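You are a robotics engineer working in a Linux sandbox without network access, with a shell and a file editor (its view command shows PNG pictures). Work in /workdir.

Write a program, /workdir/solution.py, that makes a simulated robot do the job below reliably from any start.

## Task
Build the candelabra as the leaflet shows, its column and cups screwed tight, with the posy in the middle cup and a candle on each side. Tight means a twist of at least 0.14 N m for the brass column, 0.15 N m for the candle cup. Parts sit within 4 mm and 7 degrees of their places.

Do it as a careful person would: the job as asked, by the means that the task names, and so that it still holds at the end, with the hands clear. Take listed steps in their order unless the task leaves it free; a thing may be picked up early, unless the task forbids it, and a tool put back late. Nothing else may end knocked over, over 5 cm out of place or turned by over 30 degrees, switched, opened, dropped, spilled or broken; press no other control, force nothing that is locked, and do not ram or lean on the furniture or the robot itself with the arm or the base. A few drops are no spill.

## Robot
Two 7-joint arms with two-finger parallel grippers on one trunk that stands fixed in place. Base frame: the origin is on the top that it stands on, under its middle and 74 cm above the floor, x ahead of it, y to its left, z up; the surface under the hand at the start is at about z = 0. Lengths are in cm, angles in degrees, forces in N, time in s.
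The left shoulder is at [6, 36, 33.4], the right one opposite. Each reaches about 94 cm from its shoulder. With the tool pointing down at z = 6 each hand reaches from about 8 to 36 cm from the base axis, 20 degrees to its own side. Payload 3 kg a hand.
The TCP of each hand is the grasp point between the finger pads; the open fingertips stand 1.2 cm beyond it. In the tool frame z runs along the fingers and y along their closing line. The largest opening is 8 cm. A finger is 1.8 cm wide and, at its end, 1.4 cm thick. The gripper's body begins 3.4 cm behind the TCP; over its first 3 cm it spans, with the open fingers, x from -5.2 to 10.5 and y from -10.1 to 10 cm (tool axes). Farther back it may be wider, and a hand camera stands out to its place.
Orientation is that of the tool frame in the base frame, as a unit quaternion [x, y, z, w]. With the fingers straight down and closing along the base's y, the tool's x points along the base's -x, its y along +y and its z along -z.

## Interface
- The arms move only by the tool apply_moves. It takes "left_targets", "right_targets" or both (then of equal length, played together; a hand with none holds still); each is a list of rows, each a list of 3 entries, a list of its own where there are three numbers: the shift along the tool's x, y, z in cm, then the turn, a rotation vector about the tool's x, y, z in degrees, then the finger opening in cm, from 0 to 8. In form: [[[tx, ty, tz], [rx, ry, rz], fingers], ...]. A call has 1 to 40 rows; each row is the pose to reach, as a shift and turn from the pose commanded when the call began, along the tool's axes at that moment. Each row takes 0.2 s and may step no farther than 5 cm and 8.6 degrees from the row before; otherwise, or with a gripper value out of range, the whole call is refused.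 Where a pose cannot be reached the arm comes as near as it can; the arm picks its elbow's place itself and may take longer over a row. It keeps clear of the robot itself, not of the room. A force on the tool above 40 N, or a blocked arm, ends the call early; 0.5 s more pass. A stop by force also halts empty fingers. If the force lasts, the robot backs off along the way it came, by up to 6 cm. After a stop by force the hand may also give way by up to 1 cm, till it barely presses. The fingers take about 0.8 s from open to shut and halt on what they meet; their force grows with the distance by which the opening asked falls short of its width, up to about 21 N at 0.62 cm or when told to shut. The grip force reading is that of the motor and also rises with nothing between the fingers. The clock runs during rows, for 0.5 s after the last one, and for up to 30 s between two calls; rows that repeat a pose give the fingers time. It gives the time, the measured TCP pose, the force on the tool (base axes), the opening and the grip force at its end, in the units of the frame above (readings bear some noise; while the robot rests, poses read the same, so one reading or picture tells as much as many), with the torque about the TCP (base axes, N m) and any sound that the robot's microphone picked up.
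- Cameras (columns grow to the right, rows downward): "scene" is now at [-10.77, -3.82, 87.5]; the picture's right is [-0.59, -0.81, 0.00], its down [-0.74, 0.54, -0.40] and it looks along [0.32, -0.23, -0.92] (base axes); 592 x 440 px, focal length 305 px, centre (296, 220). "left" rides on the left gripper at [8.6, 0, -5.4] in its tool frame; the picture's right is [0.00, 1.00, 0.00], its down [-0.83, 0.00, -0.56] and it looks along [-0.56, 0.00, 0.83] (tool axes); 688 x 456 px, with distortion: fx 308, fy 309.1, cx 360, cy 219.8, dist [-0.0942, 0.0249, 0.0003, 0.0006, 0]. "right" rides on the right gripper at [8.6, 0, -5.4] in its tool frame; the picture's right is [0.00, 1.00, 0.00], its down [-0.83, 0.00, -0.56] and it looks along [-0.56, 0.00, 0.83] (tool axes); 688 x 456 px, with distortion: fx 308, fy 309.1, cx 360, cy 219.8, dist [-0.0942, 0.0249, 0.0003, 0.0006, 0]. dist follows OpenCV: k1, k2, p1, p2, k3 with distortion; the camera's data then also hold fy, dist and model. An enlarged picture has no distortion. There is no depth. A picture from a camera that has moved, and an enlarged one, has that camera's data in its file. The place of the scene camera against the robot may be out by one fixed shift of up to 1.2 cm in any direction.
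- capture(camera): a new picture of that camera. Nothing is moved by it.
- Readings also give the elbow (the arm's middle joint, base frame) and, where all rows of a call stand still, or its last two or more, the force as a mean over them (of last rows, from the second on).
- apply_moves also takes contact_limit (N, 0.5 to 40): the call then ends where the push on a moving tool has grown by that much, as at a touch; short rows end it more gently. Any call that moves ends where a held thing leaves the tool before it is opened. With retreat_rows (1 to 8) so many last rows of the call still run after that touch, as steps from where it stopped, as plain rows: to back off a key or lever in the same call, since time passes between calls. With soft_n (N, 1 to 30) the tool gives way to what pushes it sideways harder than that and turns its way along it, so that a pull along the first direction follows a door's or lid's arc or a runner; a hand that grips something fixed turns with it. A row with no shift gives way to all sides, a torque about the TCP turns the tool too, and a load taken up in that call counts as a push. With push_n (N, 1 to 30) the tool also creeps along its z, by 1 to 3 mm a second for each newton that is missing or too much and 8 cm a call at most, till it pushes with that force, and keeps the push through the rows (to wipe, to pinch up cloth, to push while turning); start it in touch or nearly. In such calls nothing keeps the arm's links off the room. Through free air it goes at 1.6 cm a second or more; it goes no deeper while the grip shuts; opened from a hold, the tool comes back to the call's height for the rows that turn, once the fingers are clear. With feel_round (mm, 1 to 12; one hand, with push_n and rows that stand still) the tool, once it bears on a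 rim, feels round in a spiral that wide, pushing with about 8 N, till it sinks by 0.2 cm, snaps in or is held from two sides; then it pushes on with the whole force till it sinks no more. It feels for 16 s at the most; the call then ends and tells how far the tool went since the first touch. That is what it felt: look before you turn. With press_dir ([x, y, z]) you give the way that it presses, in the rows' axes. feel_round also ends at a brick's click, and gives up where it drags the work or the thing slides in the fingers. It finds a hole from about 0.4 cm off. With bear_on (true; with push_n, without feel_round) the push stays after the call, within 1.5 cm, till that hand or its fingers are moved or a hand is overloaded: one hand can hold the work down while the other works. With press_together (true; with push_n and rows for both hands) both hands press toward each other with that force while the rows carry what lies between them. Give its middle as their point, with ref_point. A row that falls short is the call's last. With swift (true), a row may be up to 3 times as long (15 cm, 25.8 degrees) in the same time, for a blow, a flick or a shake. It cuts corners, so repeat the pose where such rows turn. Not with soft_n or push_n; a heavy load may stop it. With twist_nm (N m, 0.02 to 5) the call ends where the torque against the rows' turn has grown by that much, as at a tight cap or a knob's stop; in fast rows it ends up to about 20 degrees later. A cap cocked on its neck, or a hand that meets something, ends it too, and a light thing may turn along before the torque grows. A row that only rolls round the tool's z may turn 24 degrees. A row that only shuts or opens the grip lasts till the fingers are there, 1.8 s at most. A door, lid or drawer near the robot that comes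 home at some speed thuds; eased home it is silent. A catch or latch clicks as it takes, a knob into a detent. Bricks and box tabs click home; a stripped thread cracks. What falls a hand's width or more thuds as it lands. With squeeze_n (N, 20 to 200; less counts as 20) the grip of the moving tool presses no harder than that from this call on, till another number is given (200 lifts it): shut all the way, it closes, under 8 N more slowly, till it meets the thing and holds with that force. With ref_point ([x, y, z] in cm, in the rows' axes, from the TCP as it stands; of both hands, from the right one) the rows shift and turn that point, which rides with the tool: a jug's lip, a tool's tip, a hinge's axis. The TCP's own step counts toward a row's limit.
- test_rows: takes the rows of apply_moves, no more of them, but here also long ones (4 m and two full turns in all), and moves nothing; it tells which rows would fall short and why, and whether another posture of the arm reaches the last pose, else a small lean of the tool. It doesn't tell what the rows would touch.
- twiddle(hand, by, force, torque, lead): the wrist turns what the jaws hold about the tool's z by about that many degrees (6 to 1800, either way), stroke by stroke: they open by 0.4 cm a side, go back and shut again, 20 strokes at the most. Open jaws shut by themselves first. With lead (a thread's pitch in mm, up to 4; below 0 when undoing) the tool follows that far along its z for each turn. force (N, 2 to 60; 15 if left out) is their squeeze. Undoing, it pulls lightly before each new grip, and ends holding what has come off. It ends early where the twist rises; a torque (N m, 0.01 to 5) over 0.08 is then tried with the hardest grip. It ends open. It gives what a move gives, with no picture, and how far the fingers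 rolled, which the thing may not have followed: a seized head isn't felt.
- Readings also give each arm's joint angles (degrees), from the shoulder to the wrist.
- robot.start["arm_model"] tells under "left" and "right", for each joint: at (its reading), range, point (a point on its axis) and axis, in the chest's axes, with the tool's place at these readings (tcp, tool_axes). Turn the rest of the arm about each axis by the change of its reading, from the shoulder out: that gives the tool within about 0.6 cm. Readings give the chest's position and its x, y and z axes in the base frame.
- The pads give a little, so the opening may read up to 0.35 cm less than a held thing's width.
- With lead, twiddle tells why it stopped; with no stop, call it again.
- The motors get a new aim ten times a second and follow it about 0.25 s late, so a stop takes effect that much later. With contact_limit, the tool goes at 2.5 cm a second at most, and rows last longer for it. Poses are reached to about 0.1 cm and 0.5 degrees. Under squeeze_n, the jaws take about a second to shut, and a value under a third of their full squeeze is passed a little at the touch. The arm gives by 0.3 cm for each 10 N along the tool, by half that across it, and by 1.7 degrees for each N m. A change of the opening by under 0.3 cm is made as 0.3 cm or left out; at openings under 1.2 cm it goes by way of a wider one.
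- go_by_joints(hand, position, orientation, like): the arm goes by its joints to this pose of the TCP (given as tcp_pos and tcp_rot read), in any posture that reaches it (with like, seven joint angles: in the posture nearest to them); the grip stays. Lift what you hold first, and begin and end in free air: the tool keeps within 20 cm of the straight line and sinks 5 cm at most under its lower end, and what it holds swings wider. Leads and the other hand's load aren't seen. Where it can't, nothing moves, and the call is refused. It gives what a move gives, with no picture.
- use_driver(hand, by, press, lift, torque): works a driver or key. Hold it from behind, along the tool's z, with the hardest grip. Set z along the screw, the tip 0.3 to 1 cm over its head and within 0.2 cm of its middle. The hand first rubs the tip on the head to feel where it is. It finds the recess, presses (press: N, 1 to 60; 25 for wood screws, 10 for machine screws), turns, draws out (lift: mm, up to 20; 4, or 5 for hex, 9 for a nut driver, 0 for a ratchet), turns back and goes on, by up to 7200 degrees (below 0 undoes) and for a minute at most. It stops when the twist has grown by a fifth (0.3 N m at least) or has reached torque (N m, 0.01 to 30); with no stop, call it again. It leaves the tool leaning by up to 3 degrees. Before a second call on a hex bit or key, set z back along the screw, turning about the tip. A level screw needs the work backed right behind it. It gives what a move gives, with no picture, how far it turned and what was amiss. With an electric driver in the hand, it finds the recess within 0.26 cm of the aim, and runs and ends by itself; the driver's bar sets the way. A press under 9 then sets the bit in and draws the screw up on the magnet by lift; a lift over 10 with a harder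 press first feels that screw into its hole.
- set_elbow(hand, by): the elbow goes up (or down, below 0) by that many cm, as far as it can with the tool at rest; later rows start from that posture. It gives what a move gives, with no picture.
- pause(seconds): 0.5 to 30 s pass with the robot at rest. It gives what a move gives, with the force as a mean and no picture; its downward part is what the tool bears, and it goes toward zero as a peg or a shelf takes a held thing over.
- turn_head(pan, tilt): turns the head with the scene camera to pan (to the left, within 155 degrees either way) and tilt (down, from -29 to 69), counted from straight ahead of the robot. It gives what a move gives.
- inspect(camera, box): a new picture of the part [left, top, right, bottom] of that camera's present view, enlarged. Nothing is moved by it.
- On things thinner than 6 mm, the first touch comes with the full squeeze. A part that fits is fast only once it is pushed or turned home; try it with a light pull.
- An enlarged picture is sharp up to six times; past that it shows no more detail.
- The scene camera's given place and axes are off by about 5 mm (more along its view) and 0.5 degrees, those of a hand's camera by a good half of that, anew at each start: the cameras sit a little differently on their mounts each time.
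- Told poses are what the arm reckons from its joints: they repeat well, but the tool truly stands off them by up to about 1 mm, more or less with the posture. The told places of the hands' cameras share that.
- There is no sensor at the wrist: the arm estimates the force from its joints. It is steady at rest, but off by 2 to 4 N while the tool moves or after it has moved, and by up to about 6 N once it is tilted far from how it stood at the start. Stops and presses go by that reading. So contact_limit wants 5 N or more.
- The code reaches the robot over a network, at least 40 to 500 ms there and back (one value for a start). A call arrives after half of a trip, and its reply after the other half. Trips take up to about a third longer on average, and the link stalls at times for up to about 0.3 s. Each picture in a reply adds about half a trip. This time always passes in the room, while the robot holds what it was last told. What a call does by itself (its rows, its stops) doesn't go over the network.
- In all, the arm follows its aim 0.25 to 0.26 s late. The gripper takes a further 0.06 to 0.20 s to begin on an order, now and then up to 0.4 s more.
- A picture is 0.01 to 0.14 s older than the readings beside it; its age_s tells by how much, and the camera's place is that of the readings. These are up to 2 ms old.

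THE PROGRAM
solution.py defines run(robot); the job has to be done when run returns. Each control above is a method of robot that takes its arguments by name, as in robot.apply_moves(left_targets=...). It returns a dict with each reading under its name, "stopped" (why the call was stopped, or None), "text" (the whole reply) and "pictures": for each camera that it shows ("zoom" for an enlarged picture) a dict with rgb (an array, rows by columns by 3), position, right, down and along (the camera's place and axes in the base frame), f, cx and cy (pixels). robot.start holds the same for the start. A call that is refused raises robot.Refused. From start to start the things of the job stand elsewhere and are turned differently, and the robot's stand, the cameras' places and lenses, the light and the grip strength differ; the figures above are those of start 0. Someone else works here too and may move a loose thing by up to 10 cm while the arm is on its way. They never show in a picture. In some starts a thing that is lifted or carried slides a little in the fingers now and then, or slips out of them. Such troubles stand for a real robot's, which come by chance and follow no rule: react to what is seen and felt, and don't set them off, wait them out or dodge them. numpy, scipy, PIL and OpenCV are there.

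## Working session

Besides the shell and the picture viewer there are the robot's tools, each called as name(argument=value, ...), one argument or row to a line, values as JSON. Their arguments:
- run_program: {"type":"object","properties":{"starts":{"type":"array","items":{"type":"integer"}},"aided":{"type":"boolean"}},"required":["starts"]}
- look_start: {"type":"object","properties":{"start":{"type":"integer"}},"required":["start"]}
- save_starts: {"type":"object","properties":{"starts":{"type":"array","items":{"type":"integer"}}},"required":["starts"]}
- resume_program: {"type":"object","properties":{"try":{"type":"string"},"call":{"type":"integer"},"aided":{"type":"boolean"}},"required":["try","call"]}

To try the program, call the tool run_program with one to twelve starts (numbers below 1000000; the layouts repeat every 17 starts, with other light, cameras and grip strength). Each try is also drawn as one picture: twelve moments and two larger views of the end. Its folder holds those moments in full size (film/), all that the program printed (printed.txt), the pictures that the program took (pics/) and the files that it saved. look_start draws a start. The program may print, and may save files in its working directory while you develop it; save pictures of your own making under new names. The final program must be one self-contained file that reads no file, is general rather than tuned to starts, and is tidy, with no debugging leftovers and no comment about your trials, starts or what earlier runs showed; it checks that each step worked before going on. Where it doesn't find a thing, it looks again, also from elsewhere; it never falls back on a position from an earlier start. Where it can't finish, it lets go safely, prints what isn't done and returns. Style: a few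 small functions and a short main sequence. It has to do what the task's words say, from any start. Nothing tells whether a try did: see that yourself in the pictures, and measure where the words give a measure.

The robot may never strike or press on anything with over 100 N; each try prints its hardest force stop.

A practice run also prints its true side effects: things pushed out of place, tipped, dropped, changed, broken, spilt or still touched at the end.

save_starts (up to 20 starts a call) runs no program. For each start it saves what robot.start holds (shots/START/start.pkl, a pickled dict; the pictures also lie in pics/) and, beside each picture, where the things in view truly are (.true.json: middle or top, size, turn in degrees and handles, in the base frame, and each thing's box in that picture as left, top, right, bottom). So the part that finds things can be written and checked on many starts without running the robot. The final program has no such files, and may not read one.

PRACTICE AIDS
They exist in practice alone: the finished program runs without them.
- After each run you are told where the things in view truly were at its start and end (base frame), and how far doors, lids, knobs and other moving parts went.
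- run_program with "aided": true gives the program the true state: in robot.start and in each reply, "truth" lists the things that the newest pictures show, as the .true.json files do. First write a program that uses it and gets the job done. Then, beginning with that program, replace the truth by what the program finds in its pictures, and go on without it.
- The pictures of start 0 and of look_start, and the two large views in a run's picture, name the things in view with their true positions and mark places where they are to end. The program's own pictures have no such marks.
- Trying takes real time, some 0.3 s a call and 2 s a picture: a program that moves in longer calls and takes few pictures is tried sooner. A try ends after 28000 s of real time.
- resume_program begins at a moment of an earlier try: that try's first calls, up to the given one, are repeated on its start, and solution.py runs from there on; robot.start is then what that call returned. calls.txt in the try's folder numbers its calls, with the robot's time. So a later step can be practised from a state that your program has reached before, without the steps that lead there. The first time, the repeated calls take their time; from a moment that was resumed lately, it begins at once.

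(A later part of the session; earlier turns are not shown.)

View /tmp/m.png

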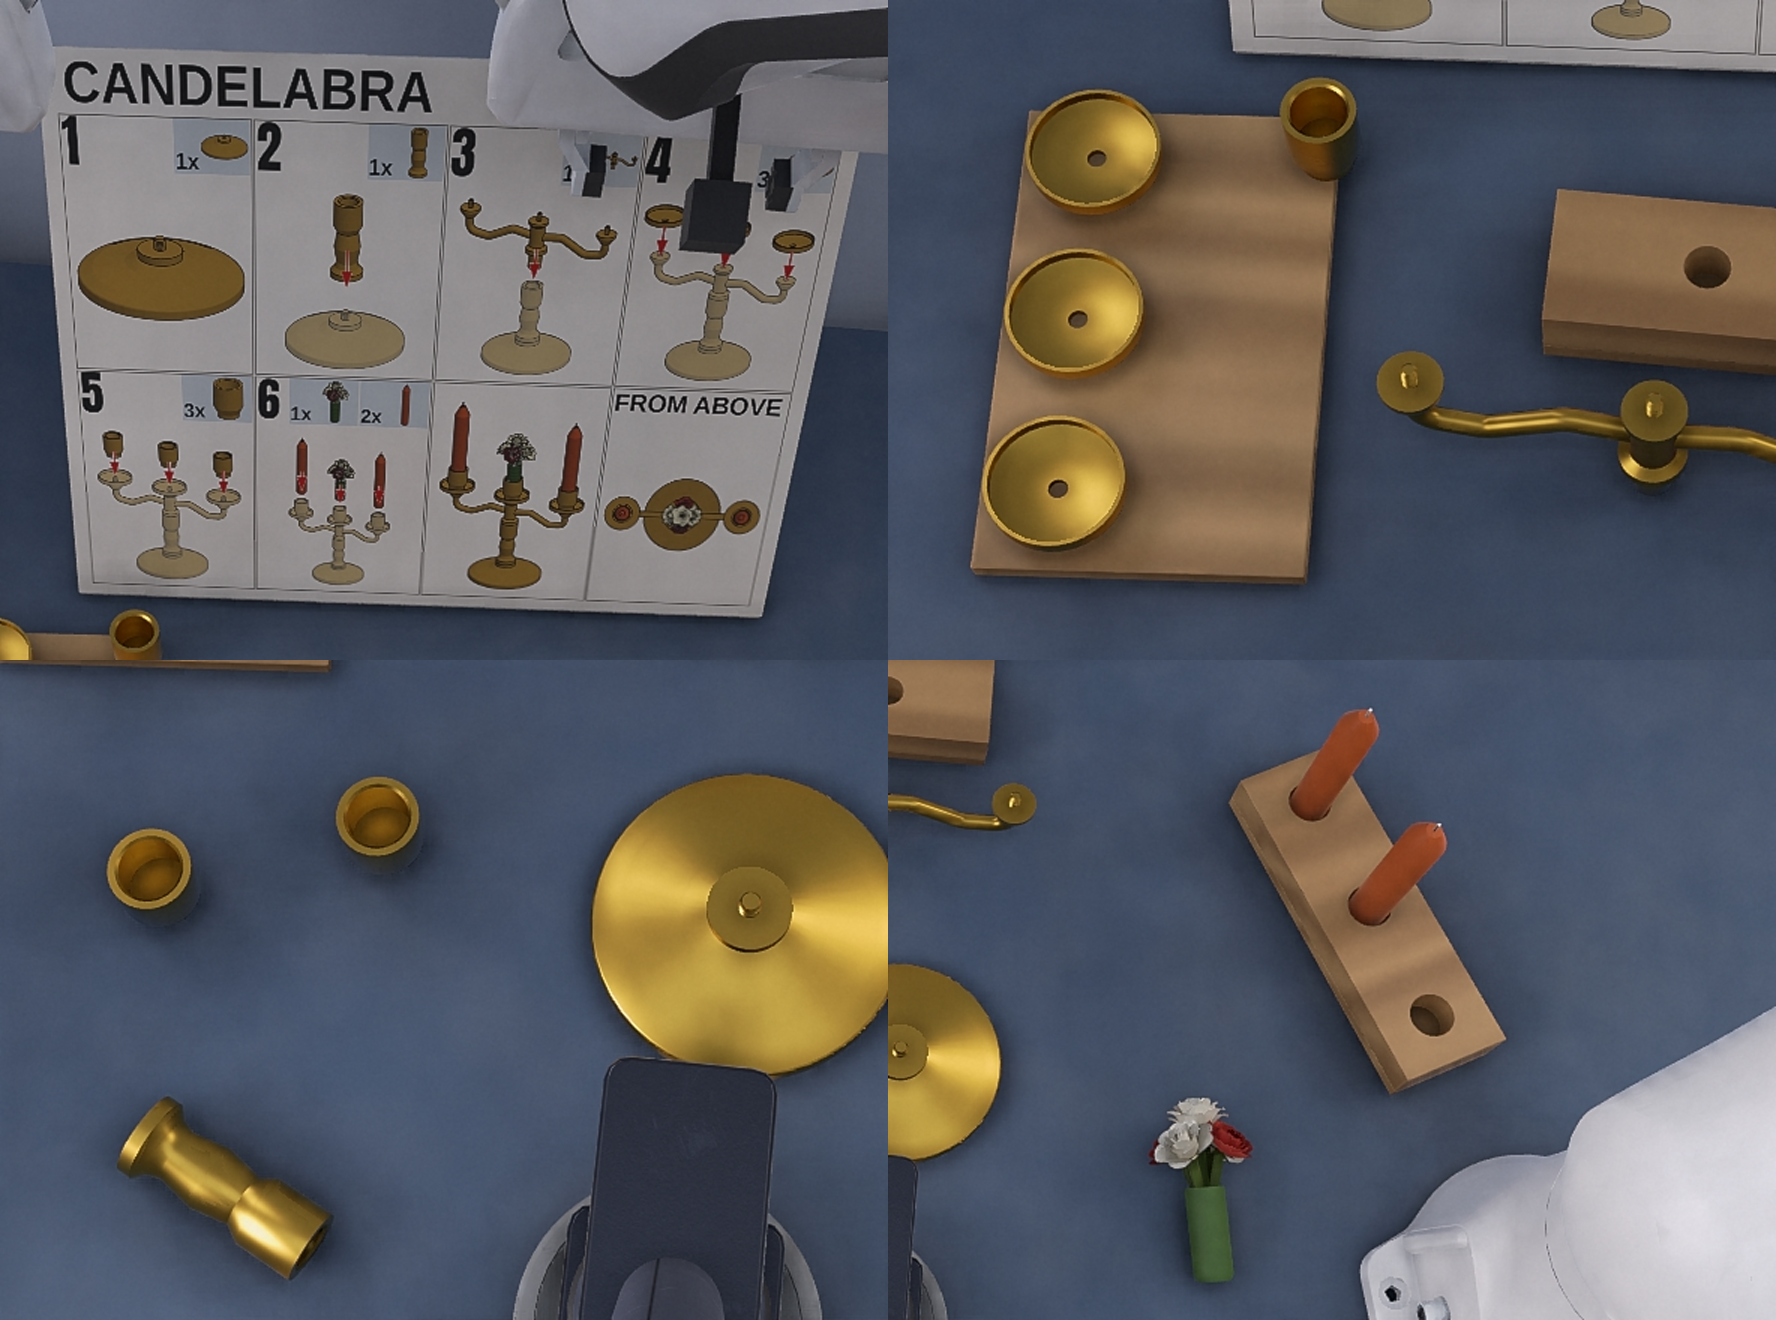

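View /workdir/runs/002_start2/film.png

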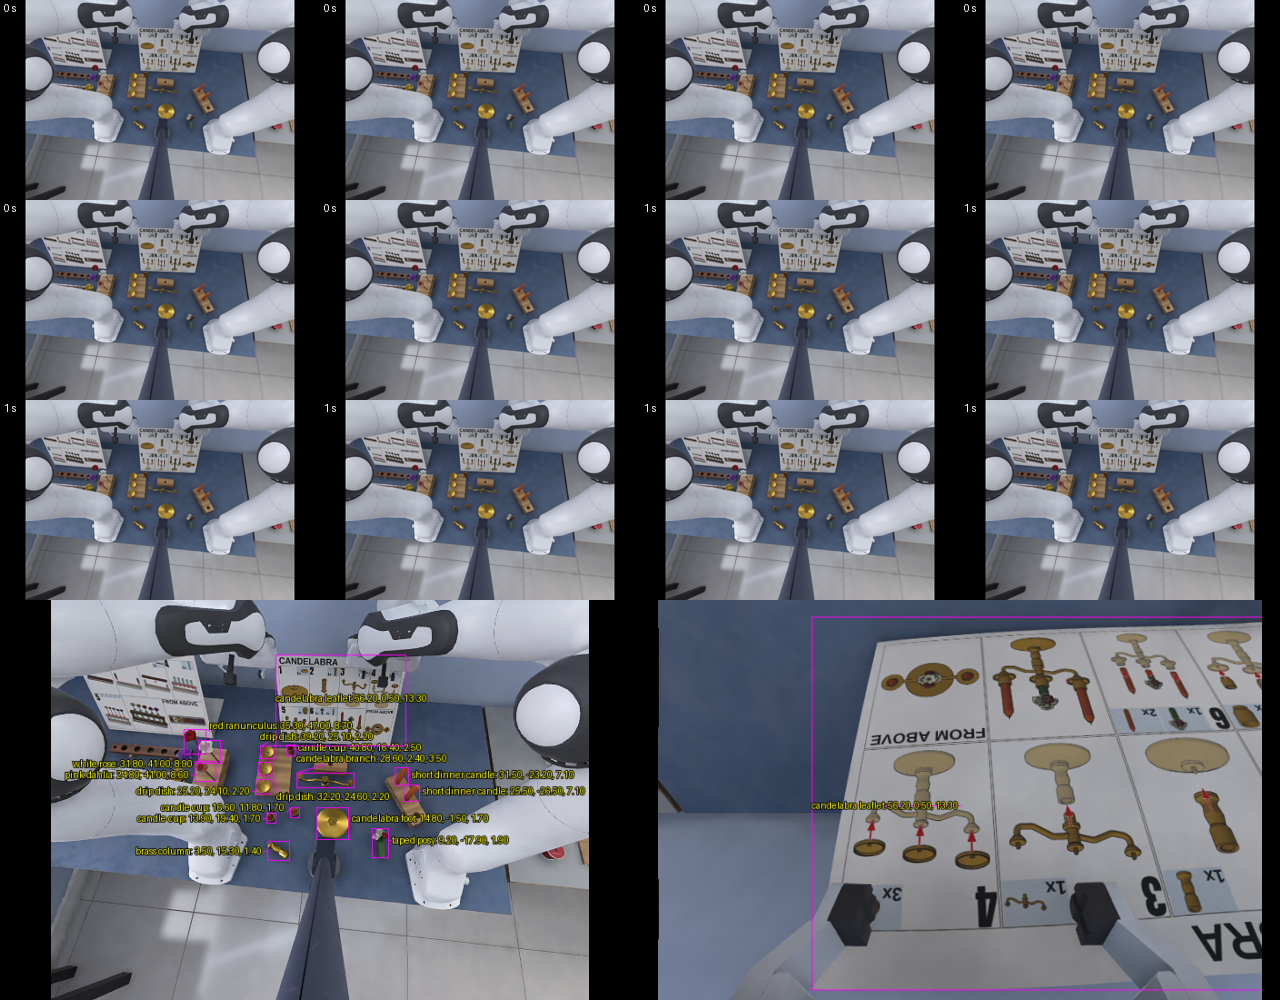

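```bash
cd /workdir; mkdir -p dev; cat > dev/base.py <<'E'
import numpy as np, math, time
from scipy.spatial.transform import Rotation as Rot
def unit(v):
    v=np.asarray(v,float); return v/np.linalg.norm(v)
def frame(z,x):
    z=unit(z); x=np.asarray(x,float); x=unit(x-z*(x@z)); return np.column_stack([x,np.cross(z,x),z])
def hd(a): return np.array([math.cos(math.radians(a)),math.sin(math.radians(a)),0.])
def down(a): return frame([0,0,-1],hd(a))   # camera toward heading a
class B:
    def __init__(s,robot):
        s.r=robot; s.last=robot.start
    def pose(s,h):
        return np.array(s.last[h+'_tcp_pos'],float),Rot.from_quat(s.last[h+'_tcp_rot']).as_matrix()
    def call(s,name,**k):
        r=getattr(s.r,name)(**k)
        if 'left_tcp_pos' in r: s.last=r
        if r.get('stopped'): print('STOP',name,r['stopped'])
        return r
    def goto(s,h,p,R=None,gap=None,step=4.5,**k):
        p0,R0=s.pose(h); R=R0 if R is None else R
        if gap is None: gap=s.__dict__.get('g'+h,8)
        s.__dict__['g'+h]=gap
        d=R0.T@(np.asarray(p,float)-p0); w=Rot.from_matrix(R0.T@R).as_rotvec(degrees=True)
        n=max(1,math.ceil(np.linalg.norm(d)/step),math.ceil(np.linalg.norm(w)/8))
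        rows=[[(d*i/n).tolist(),(w*i/n).tolist(),gap] for i in range(1,n+1)]
        return s.call('apply_moves',**{h+'_targets':rows},**k)
    def look(s,h,target,direction,dist,xhint=None):
        # camera at target - direction*dist
        a=unit(direction)
        dn=unit(xhint-a*(a@xhint)) if xhint is not None else None
        C=np.column_stack([np.cross(dn,a),dn,a])
        Ct=np.column_stack([[0,1,0],unit([-.83,0,-.56]),unit([-.56,0,.83])])
        R=C@Ct.T
        return np.asarray(target)-a*dist-R@np.array([8.6,0,-5.4]),R
E
cat > solution.py <<'E'
import sys,os
sys.path.insert(0,'/workdir/dev')
print(os.getcwd(), os.listdir('.'))
from base import *
def run(robot):
    b=B(robot)
    t=time.time()
    r=b.goto('left',[25,15,25],down(180)); print(time.time()-t); print(r['text'], list(r['pictures']))
    t=time.time()
    r=b.goto('left',[20,12,12],down(180)); print(time.time()-t); print(r['text'], list(r['pictures']))
    t=time.time()
    r=b.call('pause',seconds=0.5); print(time.time()-t); print(r['text'], list(r['pictures']))
    r=b.call('test_rows',left_targets=[[[0,0,5],[0,0,0],8],[[0,0,5],[0,60,0],8],[[0,0,5],[0,90,0],8],[[30,0,5],[0,90,0],8]]); print(r)
    t=time.time()
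    r=b.call('go_by_joints',hand='right',position=[28,-10,20],orientation=Rot.from_matrix(down(-90)).as_quat().tolist());print(time.time()-t); print(r['text'], list(r['pictures']))
    r=b.call('capture',camera='right')
    r=b.call('capture',camera='scene')
E
```

```text
(no output)
```

run_program(
  starts=[2],
)

```text
start 2: the program ran to its end; ended at 7 s after 7 calls; force stops 0; side effects: none; picture: runs/003_start2/film.png
truly, at the start (base frame, cm): candelabra foot middle [14.8, -1.5, 1.7], turned 132.0 degrees; candelabra branch middle [28.6, 2.4, 3.5], turned -92.0 degrees; drip dish middle [25.2, 24.1, 2.2], turned 94.0 degrees; drip dish middle [32.2, 24.6, 2.2], turned 94.0 degrees; drip dish middle [39.2, 25.1, 2.2], turned 94.0 degrees; short dinner candle middle [25.5, -26.5, 7.1], turned 118.0 degrees; short dinner candle middle [31.5, -23.2, 7.1], turned 118.0 degrees; taped posy middle [9.2, -17.9, 1.9], turned 113.0 degrees; brass column middle [3.5, 15.3, 1.4], turned -117.0 degrees; candle cup middle [13.9, 19.4, 1.7], turned -148.0 degrees; candle cup middle [16.6, 11.8, 1.7], turned -122.0 degrees; candle cup middle [40.8, 16.4, 2.5], turned -98.0 degrees; candelabra leaflet middle [56.2, 0.5, 13.3], turned -87.0 degrees; white rose middle [31.8, 41.0, 8.9], turned 90.0 degrees; red ranunculus middle [35.3, 47.0, 8.7], turned 90.0 degrees; pink dahlia middle [24.8, 41.0, 8.6], turned 90.0 degrees
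truly, at the end (base frame, cm): candelabra foot middle [14.8, -1.5, 1.7], turned 132.0 degrees; candelabra branch middle [28.6, 2.4, 3.5], turned -92.0 degrees; drip dish middle [25.2, 24.1, 2.2], turned 94.0 degrees; drip dish middle [32.2, 24.6, 2.2], turned 94.0 degrees; drip dish middle [39.2, 25.1, 2.2], turned 94.0 degrees; short dinner candle middle [25.5, -26.5, 7.1], turned 118.0 degrees; taped posy middle [9.2, -17.9, 1.9], turned 113.0 degrees; brass column middle [3.5, 15.3, 1.4], turned -117.0 degrees; candle cup middle [13.9, 19.4, 1.7], turned -148.0 degrees; candle cup middle [16.6, 11.8, 1.7], turned -122.0 degrees; candle cup middle [40.8, 16.4, 2.5], turned -98.0 degrees; parts board middle [32.4, 21.6, 0.8], turned -86.0 degrees; branch holder middle [36.2, 1.0, 1.5], turned -90.0 degrees; candle holder block middle [25.5, -26.5, 1.5], turned -62.0 degrees; pink dahlia middle [24.8, 41.0, 8.6], turned 90.0 degrees; white rose middle [31.8, 41.0, 8.9], turned 90.0 degrees
st_force: [-0.4, -0.1, 0.5]
right_ft_torque: [-0.08, 0.0, -0.02]
right_finger_gap: 7.99
right_grasp_force: 0.0
right_joint angles: [22.5, 4.3, 4.7, 123.1, -0.5, 52.6, 27.3]
right_elbow: [15.52, -31.3, 64.31]
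left joints allow a turn about the tool's z of: [230.0, -100.0]
chest position: [-0.01, -0.01, 33.4]
chest axes: [[1.0, 0.0001, 0.0], [-0.0001, 1.0, 0.0], [0.0, 0.0, 1.0]]
head pan, tilt: [5.5, 69.6] []
1.4084088802337646
t: 4.5
left_tcp_pos: [19.92, 11.9, 11.98]
left_tcp_rot: [0.0, 1.0, 0.0, 0.0]
left_wrist_force: [-0.2, -0.4, -0.8]
left_mean force: [-0.12, -0.48, -0.81]
left_ft_torque: [-0.09, -0.03, 0.06]
left_finger_gap: 7.99
left_grasp_force: 0.0
left_joint angles: [10.6, -31.7, 68.4, 173.3, 59.2, 34.7, 21.6]
left_elbow: [-9.2, 31.1, 61.9]
right_tcp_pos: [54.87, -10.94, 26.79]
right_tcp_rot: [-0.002, 1.0, 0.0, 0.0]
right_wrist_force: [-0.3, 0.1, 0.3]
right_mean force: [-0.32, -0.01, 0.33]
right_ft_torque: [-0.1, -0.01, -0.03]
right_finger_gap: 7.99
right_grasp_force: 0.1
right_joint angles: [22.5, 4.4, 4.7, 123.1, -0.5, 52.6, 27.3]
right_elbow: [15.52, -31.3, 64.31]
chest position: [-0.0, -0.01, 33.4]
chest axes: [[1.0, 0.0, 0.0], [0.0, 1.0, 0.0], [0.0, 0.0, 1.0]]
head pan, tilt: [5.5, 69.6] []
{'stopped': None, 'text': "left hand would fall short: row 4 (row 4: the arm would meet the robot's body; short by 8.8 cm and 0.0 degrees; no clear posture reaches the last pose from here; it does with the tool turned by [0.0, 0.0, 15.0] degrees about the base axes)", 'left hand would fall short': "row 4 (row 4: the arm would meet the robot's body; short by 8.8 cm and 0.0 degrees; no clear posture reaches the last pose from here; it does with the tool turned by [0.0, 0.0, 15.0] degrees about the base axes)", 'pictures': {}}
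3.7146050930023193
t: 7.1
left_tcp_pos: [19.92, 11.89, 11.98]
left_tcp_rot: [0.0, 1.0, 0.0, 0.0]
left_wrist_force: [-0.1, -0.6, -1.0]
left_ft_torque: [-0.07, -0.02, 0.06]
left_finger_gap: 7.99
left_grasp_force: 0.0
left_joint angles: [10.6, -31.7, 68.4, 173.3, 59.2, 34.7, 21.6]
left_elbow: [-9.19, 31.0, 61.89]
right_tcp_pos: [27.94, -10.0, 20.01]
right_tcp_rot: [0.708, -0.706, 0.001, 0.002]
right_wrist_force: [0.4, -0.1, 0.5]
right_ft_torque: [-0.11, -0.2, 0.06]
right_finger_gap: 7.99
right_grasp_force: 0.0
right_joint angles: [80.8, -27.6, -35.3, 164.2, -23.8, 41.7, -23.3]
right_elbow: [9.29, -45.31, 64.48]
chest position: [-0.0, -0.01, 33.4]
chest axes: [[1.0, 0.0, 0.0], [0.0, 1.0, 0.0], [0.0, 0.0, 1.0]]
head pan, tilt: [5.5, 69.6] []
```

```bash
cd /workdir; head -12 runs/003_start2/printed.txt | cut -c1-300; cat runs/003_start2/calls.txt; ls runs/003_start2/pics; python3 -c "
import cv2,numpy as np,glob
fs=sorted(glob.glob('runs/003_start2/pics/*.png'))[-2:]
ims=[cv2.imread(f) for f in fs]
ims=[cv2.resize(i,(int(i.shape[1]*500/i.shape[0]),500),interpolation=cv2.INTER_CUBIC) for i in ims]
cv2.imwrite('/tmp/m.png',np.hstack(ims))
"
```

```text
/workdir/runs/003_start2 ['.link', 'solution.py', 'printed.txt', 'pics']
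2.4905848503112793
t: 1.9
left_tcp_pos: [25.05, 15.03, 25.03]
left_tcp_rot: [0.0, 1.0, 0.001, 0.002]
left_wrist_force: [-1.8, -0.9, -0.4]
left_ft_torque: [0.06, -0.12, 0.06]
left_finger_gap: 7.99
left_grasp_force: 0.1
left_joint angles: [27.9, -47.4, 23.0, 170.1, 20.0, 56.5, 32.6]
left_elbow: [-11.51, 41.6, 60.41]
right_tcp_pos: [54.86, -10.94, 26.78]
1 1.9 s apply_moves
2 3.4 s apply_moves
3 4.5 s pause
4 4.6 s test_rows
5 7.1 s go_by_joints
6 7.2 s capture
7 7.3 s capture
000_left.json
000_left.png
000_right.json
000_right.png
000_scene.json
000_scene.png
007_right.json
007_right.png
008_scene.json
008_scene.png
```

View /tmp/m.png

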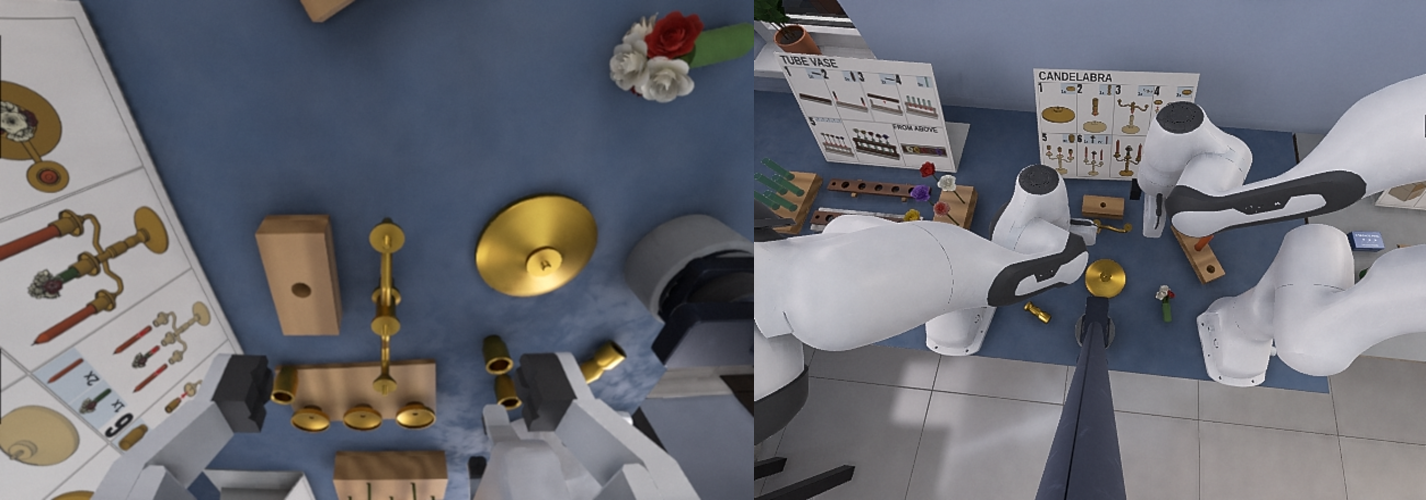

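```bash
cd /workdir; cat > dev/kin.py <<'E'
import numpy as np, math
from scipy.spatial.transform import Rotation as Rot
def skew(a): return np.array([[0,-a[2],a[1]],[a[2],0,-a[0]],[-a[1],a[0],0.]])
class Chain:
    def __init__(s,start,h):
        m=start['arm_model'][h]
        C=np.array(start['chest axes'],float).T; o=np.array(start['chest position'],float)
        s.at=np.radians(m['at']); s.lo,s.hi=np.radians(m['range']).T
        s.pt=np.array(m['point'])@C.T+o; ax=np.array(m['axis'])@C.T; s.ax=ax/np.linalg.norm(ax,axis=1)[:,None]
        s.tcp=C@np.array(m['tcp'])+o; s.R=Rot.from_matrix(C@np.array(m['tool_axes']).T).as_matrix()
        s.K=np.array([skew(a) for a in s.ax]); s.K2=s.K@s.K
    def fk(s,q):
        q=np.atleast_2d(q); n=len(q); R=np.tile(np.eye(3),(n,1,1)); t=np.zeros((n,3)); P=np.empty((n,7,3)); A=np.empty((n,7,3))
        d=q-s.at
        for j in range(7):
            P[:,j]=R@s.pt[j]+t; A[:,j]=R@s.ax[j]
            R=R@(np.eye(3)+np.sin(d[:,j])[:,None,None]*s.K[j]+(1-np.cos(d[:,j]))[:,None,None]*s.K2[j])
            t=P[:,j]-R@s.pt[j]
        return R@s.tcp+t,R@s.R,P,A
    def ik(s,p,R,q,its=60,margin=0.06):
        q=np.array(q,float); mid=(s.lo+s.hi)/2; half=(s.hi-s.lo)/2
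        for i in range(its):
            tp,tR,P,A=s.fk(q)
            e=np.hstack([(p-tp)/30,Rot.from_matrix(R@tR.transpose(0,2,1)).as_rotvec()])
            J=np.concatenate([np.cross(A,tp[:,None]-P)/30,A],2).transpose(0,2,1)
            u=(q-mid)/half
            w=1/(1+30*u**8) if i<its-10 else 1/(1+100*u**16)
            JW=J*w[:,None,:]
            Ji=JW.transpose(0,2,1)@np.linalg.inv(JW@J.transpose(0,2,1)+1e-3*np.eye(6))
            z=-0.15*(u**5+0.3*u*np.array([0,0,1,0,1,0,0])) if i<its-8 else 0*u
            dq=(Ji@(e-(J@z[...,None])[...,0])[...,None])[...,0]+z
            dq*=np.minimum(1,0.4/np.abs(dq).max(1,initial=1e-9))[:,None]
            q=np.clip(q+dq,s.lo+margin,s.hi-margin)
        tp,tR,P,A=s.fk(q)
        err=np.linalg.norm(p-tp,axis=1)+30*np.linalg.norm(Rot.from_matrix(R@tR.transpose(0,2,1)).as_rotvec(),axis=1)
        return q,err
E
cat >> dev/base.py <<'E'
from kin import Chain
def project(pic,P):
    P=np.asarray(P,float)-pic['position']; z=P@pic['along']; x=P@pic['right']/z; y=P@pic['down']/z
    if 'dist' in pic:
        k1,k2,p1,p2,_=pic['dist']; r=x*x+y*y; g=1+k1*r+k2*r*r
        x,y=x*g+2*p1*x*y+p2*(r+2*x*x),y*g+p1*(r+2*y*y)+2*p2*x*y
    return np.stack([pic['f']*x+pic['cx'],pic.get('fy',pic['f'])*y+pic['cy']],-1)
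CT=np.column_stack([[0,1,0],unit([-.83,0,-.56]),unit([-.56,0,.83])])
def campic(b,h):
    p,R=b.pose(h); C=R@CT; d=dict(b.r.start['pictures'][h]); d.update(position=p+R@[8.6,0,-5.4],right=C[:,0],down=C[:,1],along=C[:,2]); return d
def zoom(b,h,P,half):
    c=campic(b,h); u=project(c,P); r=half*c['f']/((np.array(P)-c['position'])@c['along'])
    return b.call('inspect',camera=h,box=[int(max(0,u[0]-1.5*r)),int(max(0,u[1]-r)),int(min(688,u[0]+1.5*r)),int(min(456,u[1]+r))])
def jgo(b,h,p,R):
    try:
        return b.call('go_by_joints',hand=h,position=list(map(float,p)),orientation=Rot.from_matrix(R).as_quat().tolist())
    except b.r.Refused as e: print('REFUSED',e)
def tilt(az,t):
    "camera toward heading az; t>0: hand leans back so that the camera side rises"
    return down(az)@Rot.from_euler('y',t,degrees=True).as_matrix()
E
cat > dev/mont.py <<'E'
import sys,cv2,glob,numpy as np
def mont(fs,cols=3,w=600,out='/tmp/m.png',label=True):
    ims=[]
    for f in fs:
        i=cv2.imread(f) if isinstance(f,str) else f
        h=int(w*0.67); s=min(w/i.shape[1],h/i.shape[0]); j=cv2.resize(i,None,fx=s,fy=s,interpolation=cv2.INTER_AREA if s<1 else cv2.INTER_CUBIC)
        c=np.zeros((h,w,3),np.uint8); c[:min(h,j.shape[0]),:min(w,j.shape[1])]=j[:h,:w]
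        if label and isinstance(f,str): cv2.putText(c,f.split('/')[-1][:-4],(4,14),0,.45,(255,255,255),1)
        ims.append(c)
    while len(ims)%cols: ims.append(0*ims[0])
    cv2.imwrite(out,np.vstack([np.hstack(ims[k:k+cols]) for k in range(0,len(ims),cols)]))
if __name__=='__main__':
    mont(sys.argv[3:],int(sys.argv[1]),int(sys.argv[2]))
E
python3 -c "
import sys; sys.path.insert(0,'dev')
from base import *
print(tilt(0,30).round(2))
"
cat > solution.py <<'E'
import sys,os
sys.path.insert(0,'/workdir/dev')
from base import *
def view(b,h,P,az,t,dist,half):
    R=tilt(az,t); p=np.array(P)-R@CT[:,2]*dist-R@[8.6,0,-5.4]
    print('view',P,az,t,p.round(1))
    r=b.goto(h,p,R); print(r[h+'_tcp_pos'],r[h+'_joint angles'])
    return zoom(b,h,P,half)
def run(robot):
    b=B(robot)
    b.goto('left',[40,45,35],down(180))
    b.goto('right',[35,0,30],down(180))
    view(b,'right',[28.4,.8,1.3],180,34,22,8)
    zoom(b,'right',[28.4,.8,1.3],4)
    view(b,'right',[28.4,.8,1.3],180,0,20,4)
    b.goto('right',[32,0,20],down(-90))
    b.goto('right',[30,0,20],down(0))
    view(b,'right',[28.4,.8,1.3],0,0,20,4)
    view(b,'right',[12.3,7,1.7],0,-20,22,4.5)
    view(b,'right',[18.2,-11.9,1.9],0,10,25,6)
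    b.goto('right',[25,5,20],down(-90))
    view(b,'right',[27.1,17.3,1.4],-90,34,20,4)
    view(b,'right',[27.1,17.3,1.4],-56,-15,20,3.5)
    view(b,'right',[29.6,35.7,2.2],-80,-20,26,4)
    b.goto('right',[30,-10,25],tilt(-90,0))
    b.goto('left',[30,10,25],down(180))
    b.goto('left',[30,10,25],tilt(180,0))
    b.goto('right',[30,-15,25],tilt(-90,-56))
    b.call('capture',camera='right')
    b.call('capture',camera='scene')
E
```

```text
[[ 0.87  0.    0.5 ]
 [ 0.   -1.    0.  ]
 [ 0.5   0.   -0.87]]
```

run_program(
  starts=[6],
)

```text
start 6: the program ran to its end; ended at 41 s after 28 calls; force stops 0; side effects: none; picture: runs/004_start6/film.png
truly, at the start (base frame, cm): candelabra foot middle [12.3, 7.0, 1.7], turned -89.0 degrees; candelabra branch middle [28.4, 0.8, 1.3], turned -86.0 degrees; drip dish middle [22.7, 34.6, 2.2], turned 99.0 degrees; drip dish middle [29.6, 35.7, 2.2], turned 99.0 degrees; drip dish middle [36.6, 36.8, 2.2], turned 99.0 degrees; short dinner candle middle [20.2, -21.2, 7.1], turned 52.0 degrees; short dinner candle middle [25.6, -25.4, 7.1], turned 52.0 degrees; taped posy middle [18.2, -11.9, 1.9], turned -118.0 degrees; brass column middle [27.1, 17.3, 1.4], turned -146.0 degrees; candle cup middle [23.8, 27.9, 2.5], turned 99.0 degrees; candle cup middle [30.7, 29.0, 2.5], turned 99.0 degrees; candle cup middle [37.6, 30.1, 2.5], turned 99.0 degrees; red ranunculus middle [35.3, 52.0, 8.7], turned 90.0 degrees; white rose middle [31.8, 46.0, 8.9], turned 90.0 degrees; purple rose middle [28.3, 52.0, 8.9], turned 90.0 degrees; pink dahlia middle [24.8, 46.0, 8.6], turned 90.0 degrees
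truly, at the end (base frame, cm): candelabra foot middle [12.3, 7.0, 1.7], turned -89.0 degrees; candelabra branch middle [28.4, 0.8, 1.3], turned -86.0 degrees; drip dish middle [22.7, 34.6, 2.2], turned 99.0 degrees; drip dish middle [29.6, 35.7, 2.2], turned 99.0 degrees; drip dish middle [36.6, 36.8, 2.2], turned 99.0 degrees; short dinner candle middle [20.2, -21.2, 7.1], turned 52.0 degrees; short dinner candle middle [25.6, -25.4, 7.1], turned 52.0 degrees; taped posy middle [18.2, -11.9, 1.9], turned -118.0 degrees; brass column middle [27.1, 17.3, 1.4], turned -146.0 degrees; candle cup middle [23.8, 27.9, 2.5], turned 99.0 degrees; candle cup middle [30.7, 29.0, 2.5], turned 99.0 degrees; candle cup middle [37.6, 30.1, 2.5], turned 99.0 degrees; candle holder block middle [20.2, -21.2, 1.5], turned -128.0 degrees; branch holder middle [38.4, -3.5, 1.5], turned -74.0 degrees; candelabra leaflet middle [55.3, 4.1, 13.3], turned -88.0 degrees; parts board middle [30.1, 32.7, 0.8], turned -81.0 degrees
view [28.4, 0.8, 1.3] 180 34 [32.5  0.8 14. ]
[32.49, 0.8, 13.99] [35.4, 15.6, 10.6, 128.9, 23.7, 63.0, 30.2]
view [28.4, 0.8, 1.3] 180 0 [25.8  0.8 12.5]
[25.86, 0.85, 12.55] [47.4, 2.2, 14.0, 153.2, -2.0, 24.3, 63.4]
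view [28.4, 0.8, 1.3] 0 0 [31.   0.8 12.5]
[31.08, 0.83, 12.45] [49.3, 5.9, 6.2, 148.0, -1.6, 26.2, -122.7]
view [12.3, 7, 1.7] 0 -20 [20.2  7.  12.5]
[20.15, 6.96, 12.5] [55.5, 9.9, 11.8, 140.2, 24.9, 41.1, -133.5]
view [18.2, -11.9, 1.9] 0 10 [ 20.8 -11.9  17.9]
[20.73, -11.98, 17.8] [12.9, -67.6, 73.2, 173.9, 67.3, 59.8, -159.1]
view [27.1, 17.3, 1.4] -90 34 [27.1 21.4 12.1]
[26.5, 17.95, 13.08] [41.4, 43.0, 38.4, 94.0, -33.1, 84.1, -4.5]
view [27.1, 17.3, 1.4] -56 -15 [30.1 12.8 11.5]
[30.04, 12.91, 11.59] [2.1, 34.4, 55.5, 131.7, -32.4, 25.7, -43.6]
view [29.6, 35.7, 2.2] -80 -20 [31.5 24.8 15.3]
[31.53, 24.71, 15.34] [21.8, 37.2, 44.7, 114.2, -28.6, 24.7, -18.5]
```

```bash
cd /workdir; python3 dev/mont.py 3 620 $(ls runs/004_start6/pics/*.png | tail -n +4)
```

```text
(no output)
```

View /tmp/m.png

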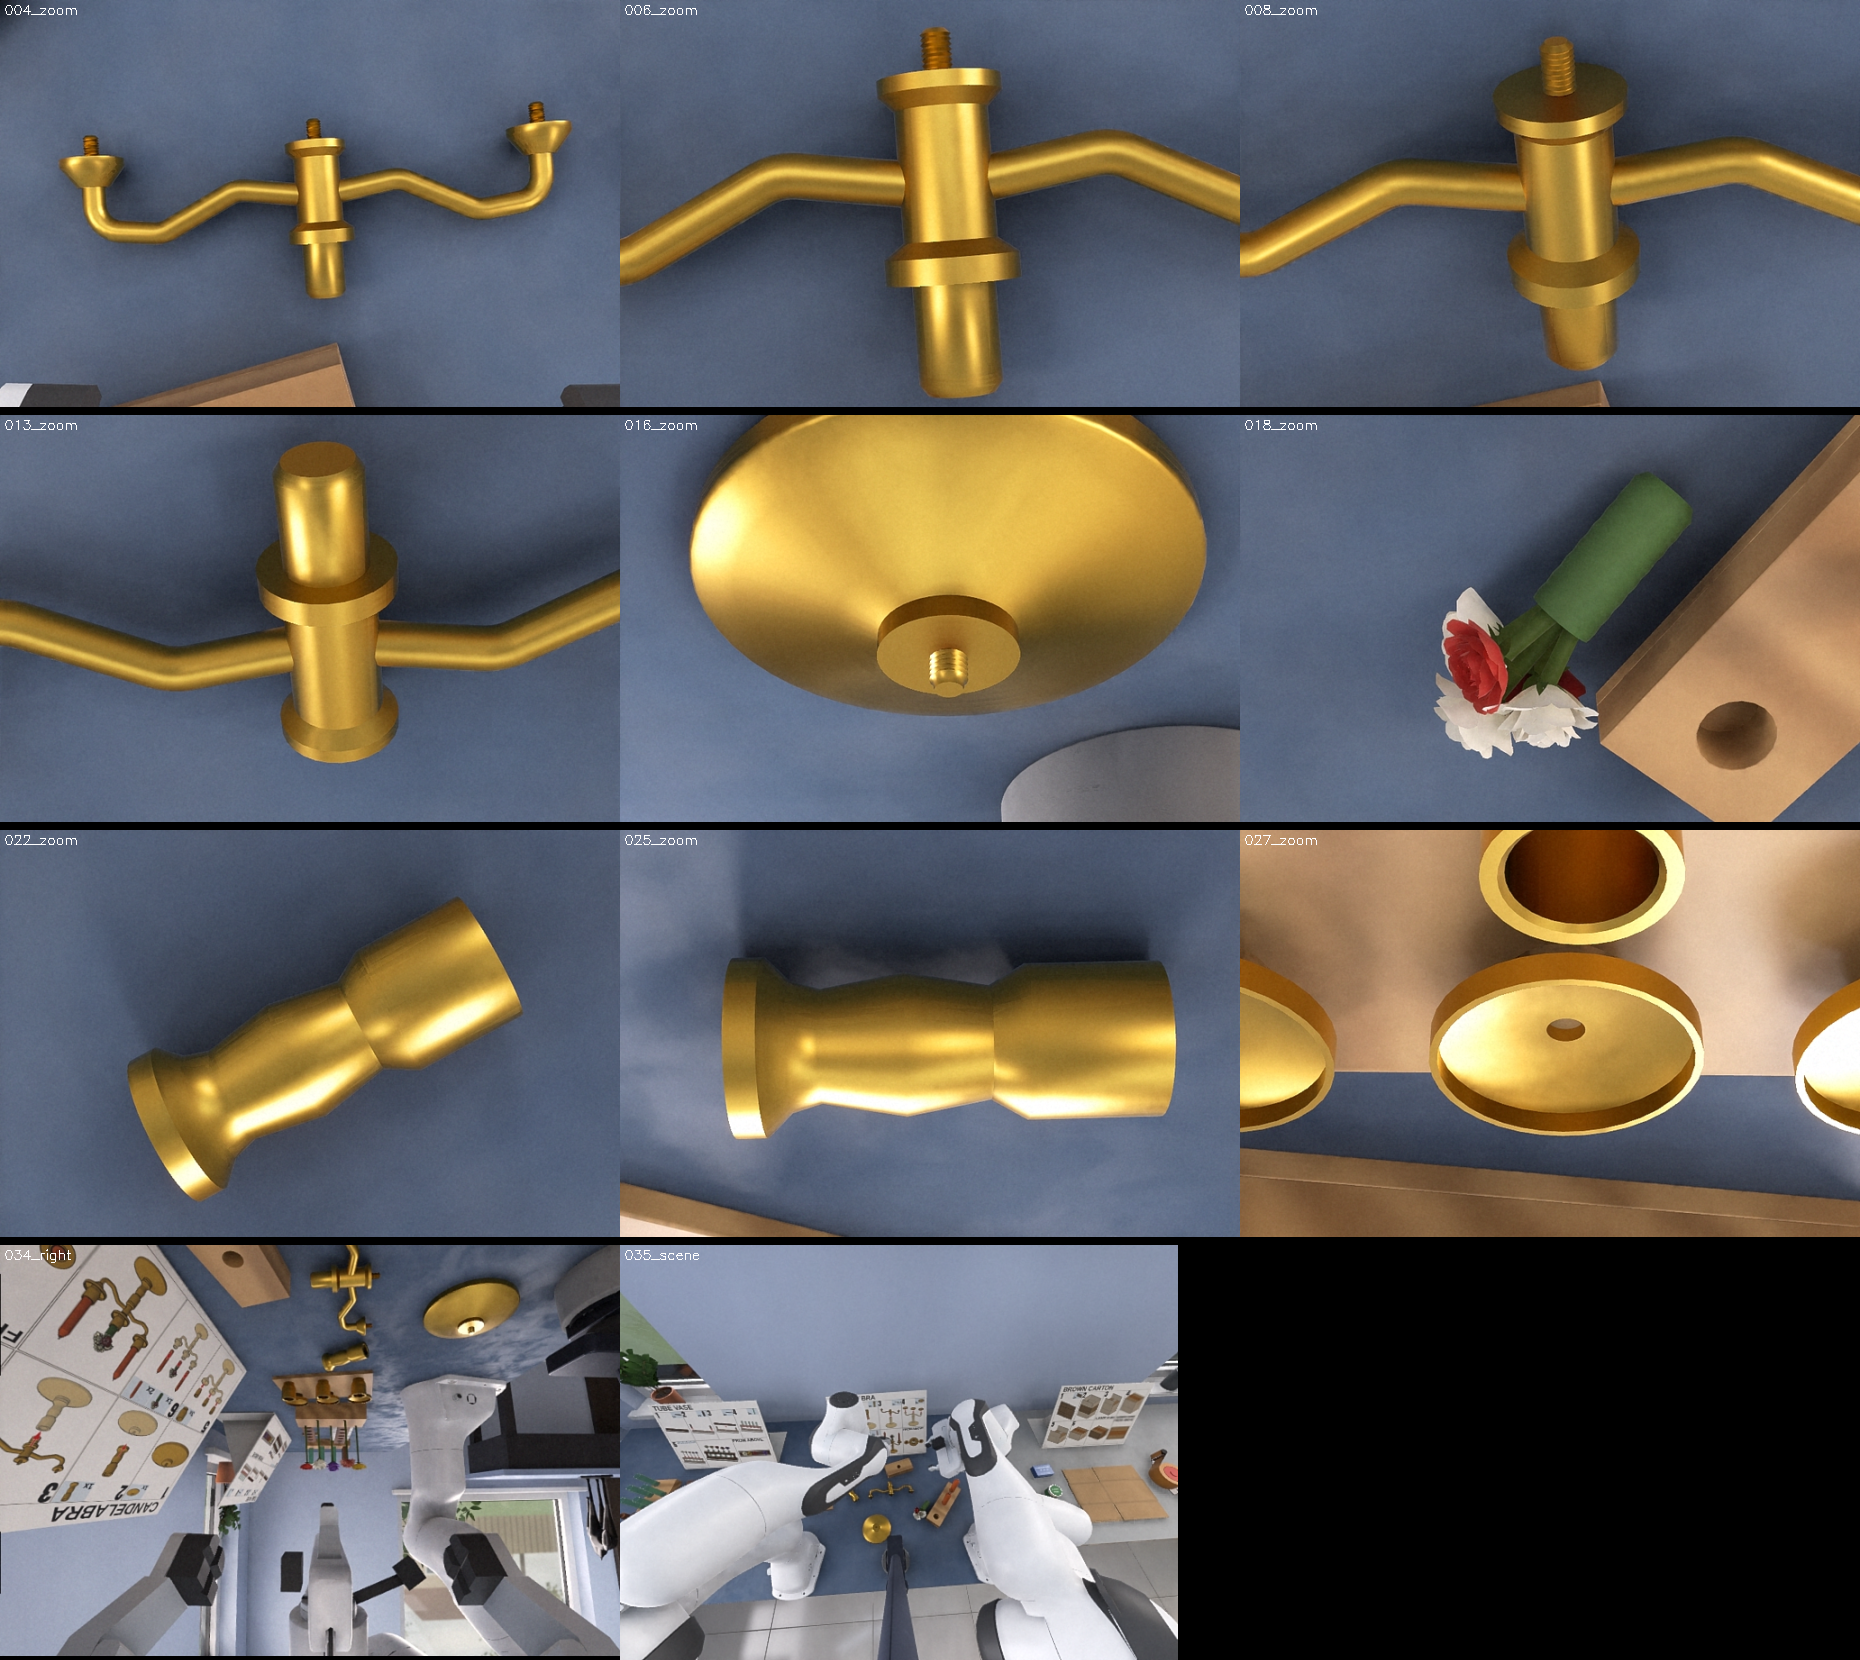

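```bash
cd /workdir; cat > dev/pics.py <<'E'
import sys; sys.path.insert(0,'/workdir/dev')
import json,cv2,numpy as np,glob
from base import *
def load(f):
    f=f[:-4] if f.endswith('.png') else f
    d=json.load(open(f+'.json'))
    for k in('position','right','down','along','dist'):
        if k in d: d[k]=np.array(d[k],float)
    d['rgb']=cv2.imread(f+'.png')[...,::-1].copy(); return d
def rect(pic,o,ex,ey,xr,yr,s=60,grid=1):
    xs=np.arange(xr[0],xr[1],1/s); ys=np.arange(yr[1],yr[0],-1/s)
    X,Y=np.meshgrid(xs,ys); P=np.array(o)+X[...,None]*np.array(ex)+Y[...,None]*np.array(ey)
    u=project(pic,P).astype(np.float32)
    im=cv2.remap(pic['rgb'][...,::-1].copy(),u[...,0],u[...,1],cv2.INTER_CUBIC)
    ov=im.copy()
    for x in np.arange(np.ceil(xr[0]),xr[1],grid):
        c=int((x-xr[0])*s); cv2.line(ov,(c,0),(c,9999),(255,255,255),1); cv2.putText(im,'%g'%x,(c+2,12),0,.4,(0,255,0),1)
    for y in np.arange(np.ceil(yr[0]),yr[1],grid):
        c=int((yr[1]-y)*s); cv2.line(ov,(0,c),(9999,c),(255,255,255),1); cv2.putText(im,'%g'%y,(2,c-2),0,.4,(0,255,0),1)
    return cv2.addWeighted(im,.7,ov,.3,0)
E
python3 -c "
import sys; sys.path.insert(0,'dev')
from pics import *
d='runs/004_start6/pics/'
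a=rect(load(d+'004_zoom'),[28.4,.8,1.3],hd(-86),-hd(4),(-11,11),(-4.5,4.5),70)
b=rect(load(d+'022_zoom'),[27.1,17.3,1.4],hd(-146),hd(-56),(-4.5,4.5),(-4.5,4.5),70)
c=rect(load(d+'034_right'),[30,10,25],[-1,0,0],[0,0,1],(-8,13),(-2,19),30)
w=a.shape[1]
r=np.zeros((630,w,3),np.uint8); r[:b.shape[0],:b.shape[1]]=b[:630]; r[:630,700:700+c.shape[1]]=c[:630]
cv2.imwrite('/tmp/m.png',np.vstack([a,r]))
"
```

```text
(no output)
```

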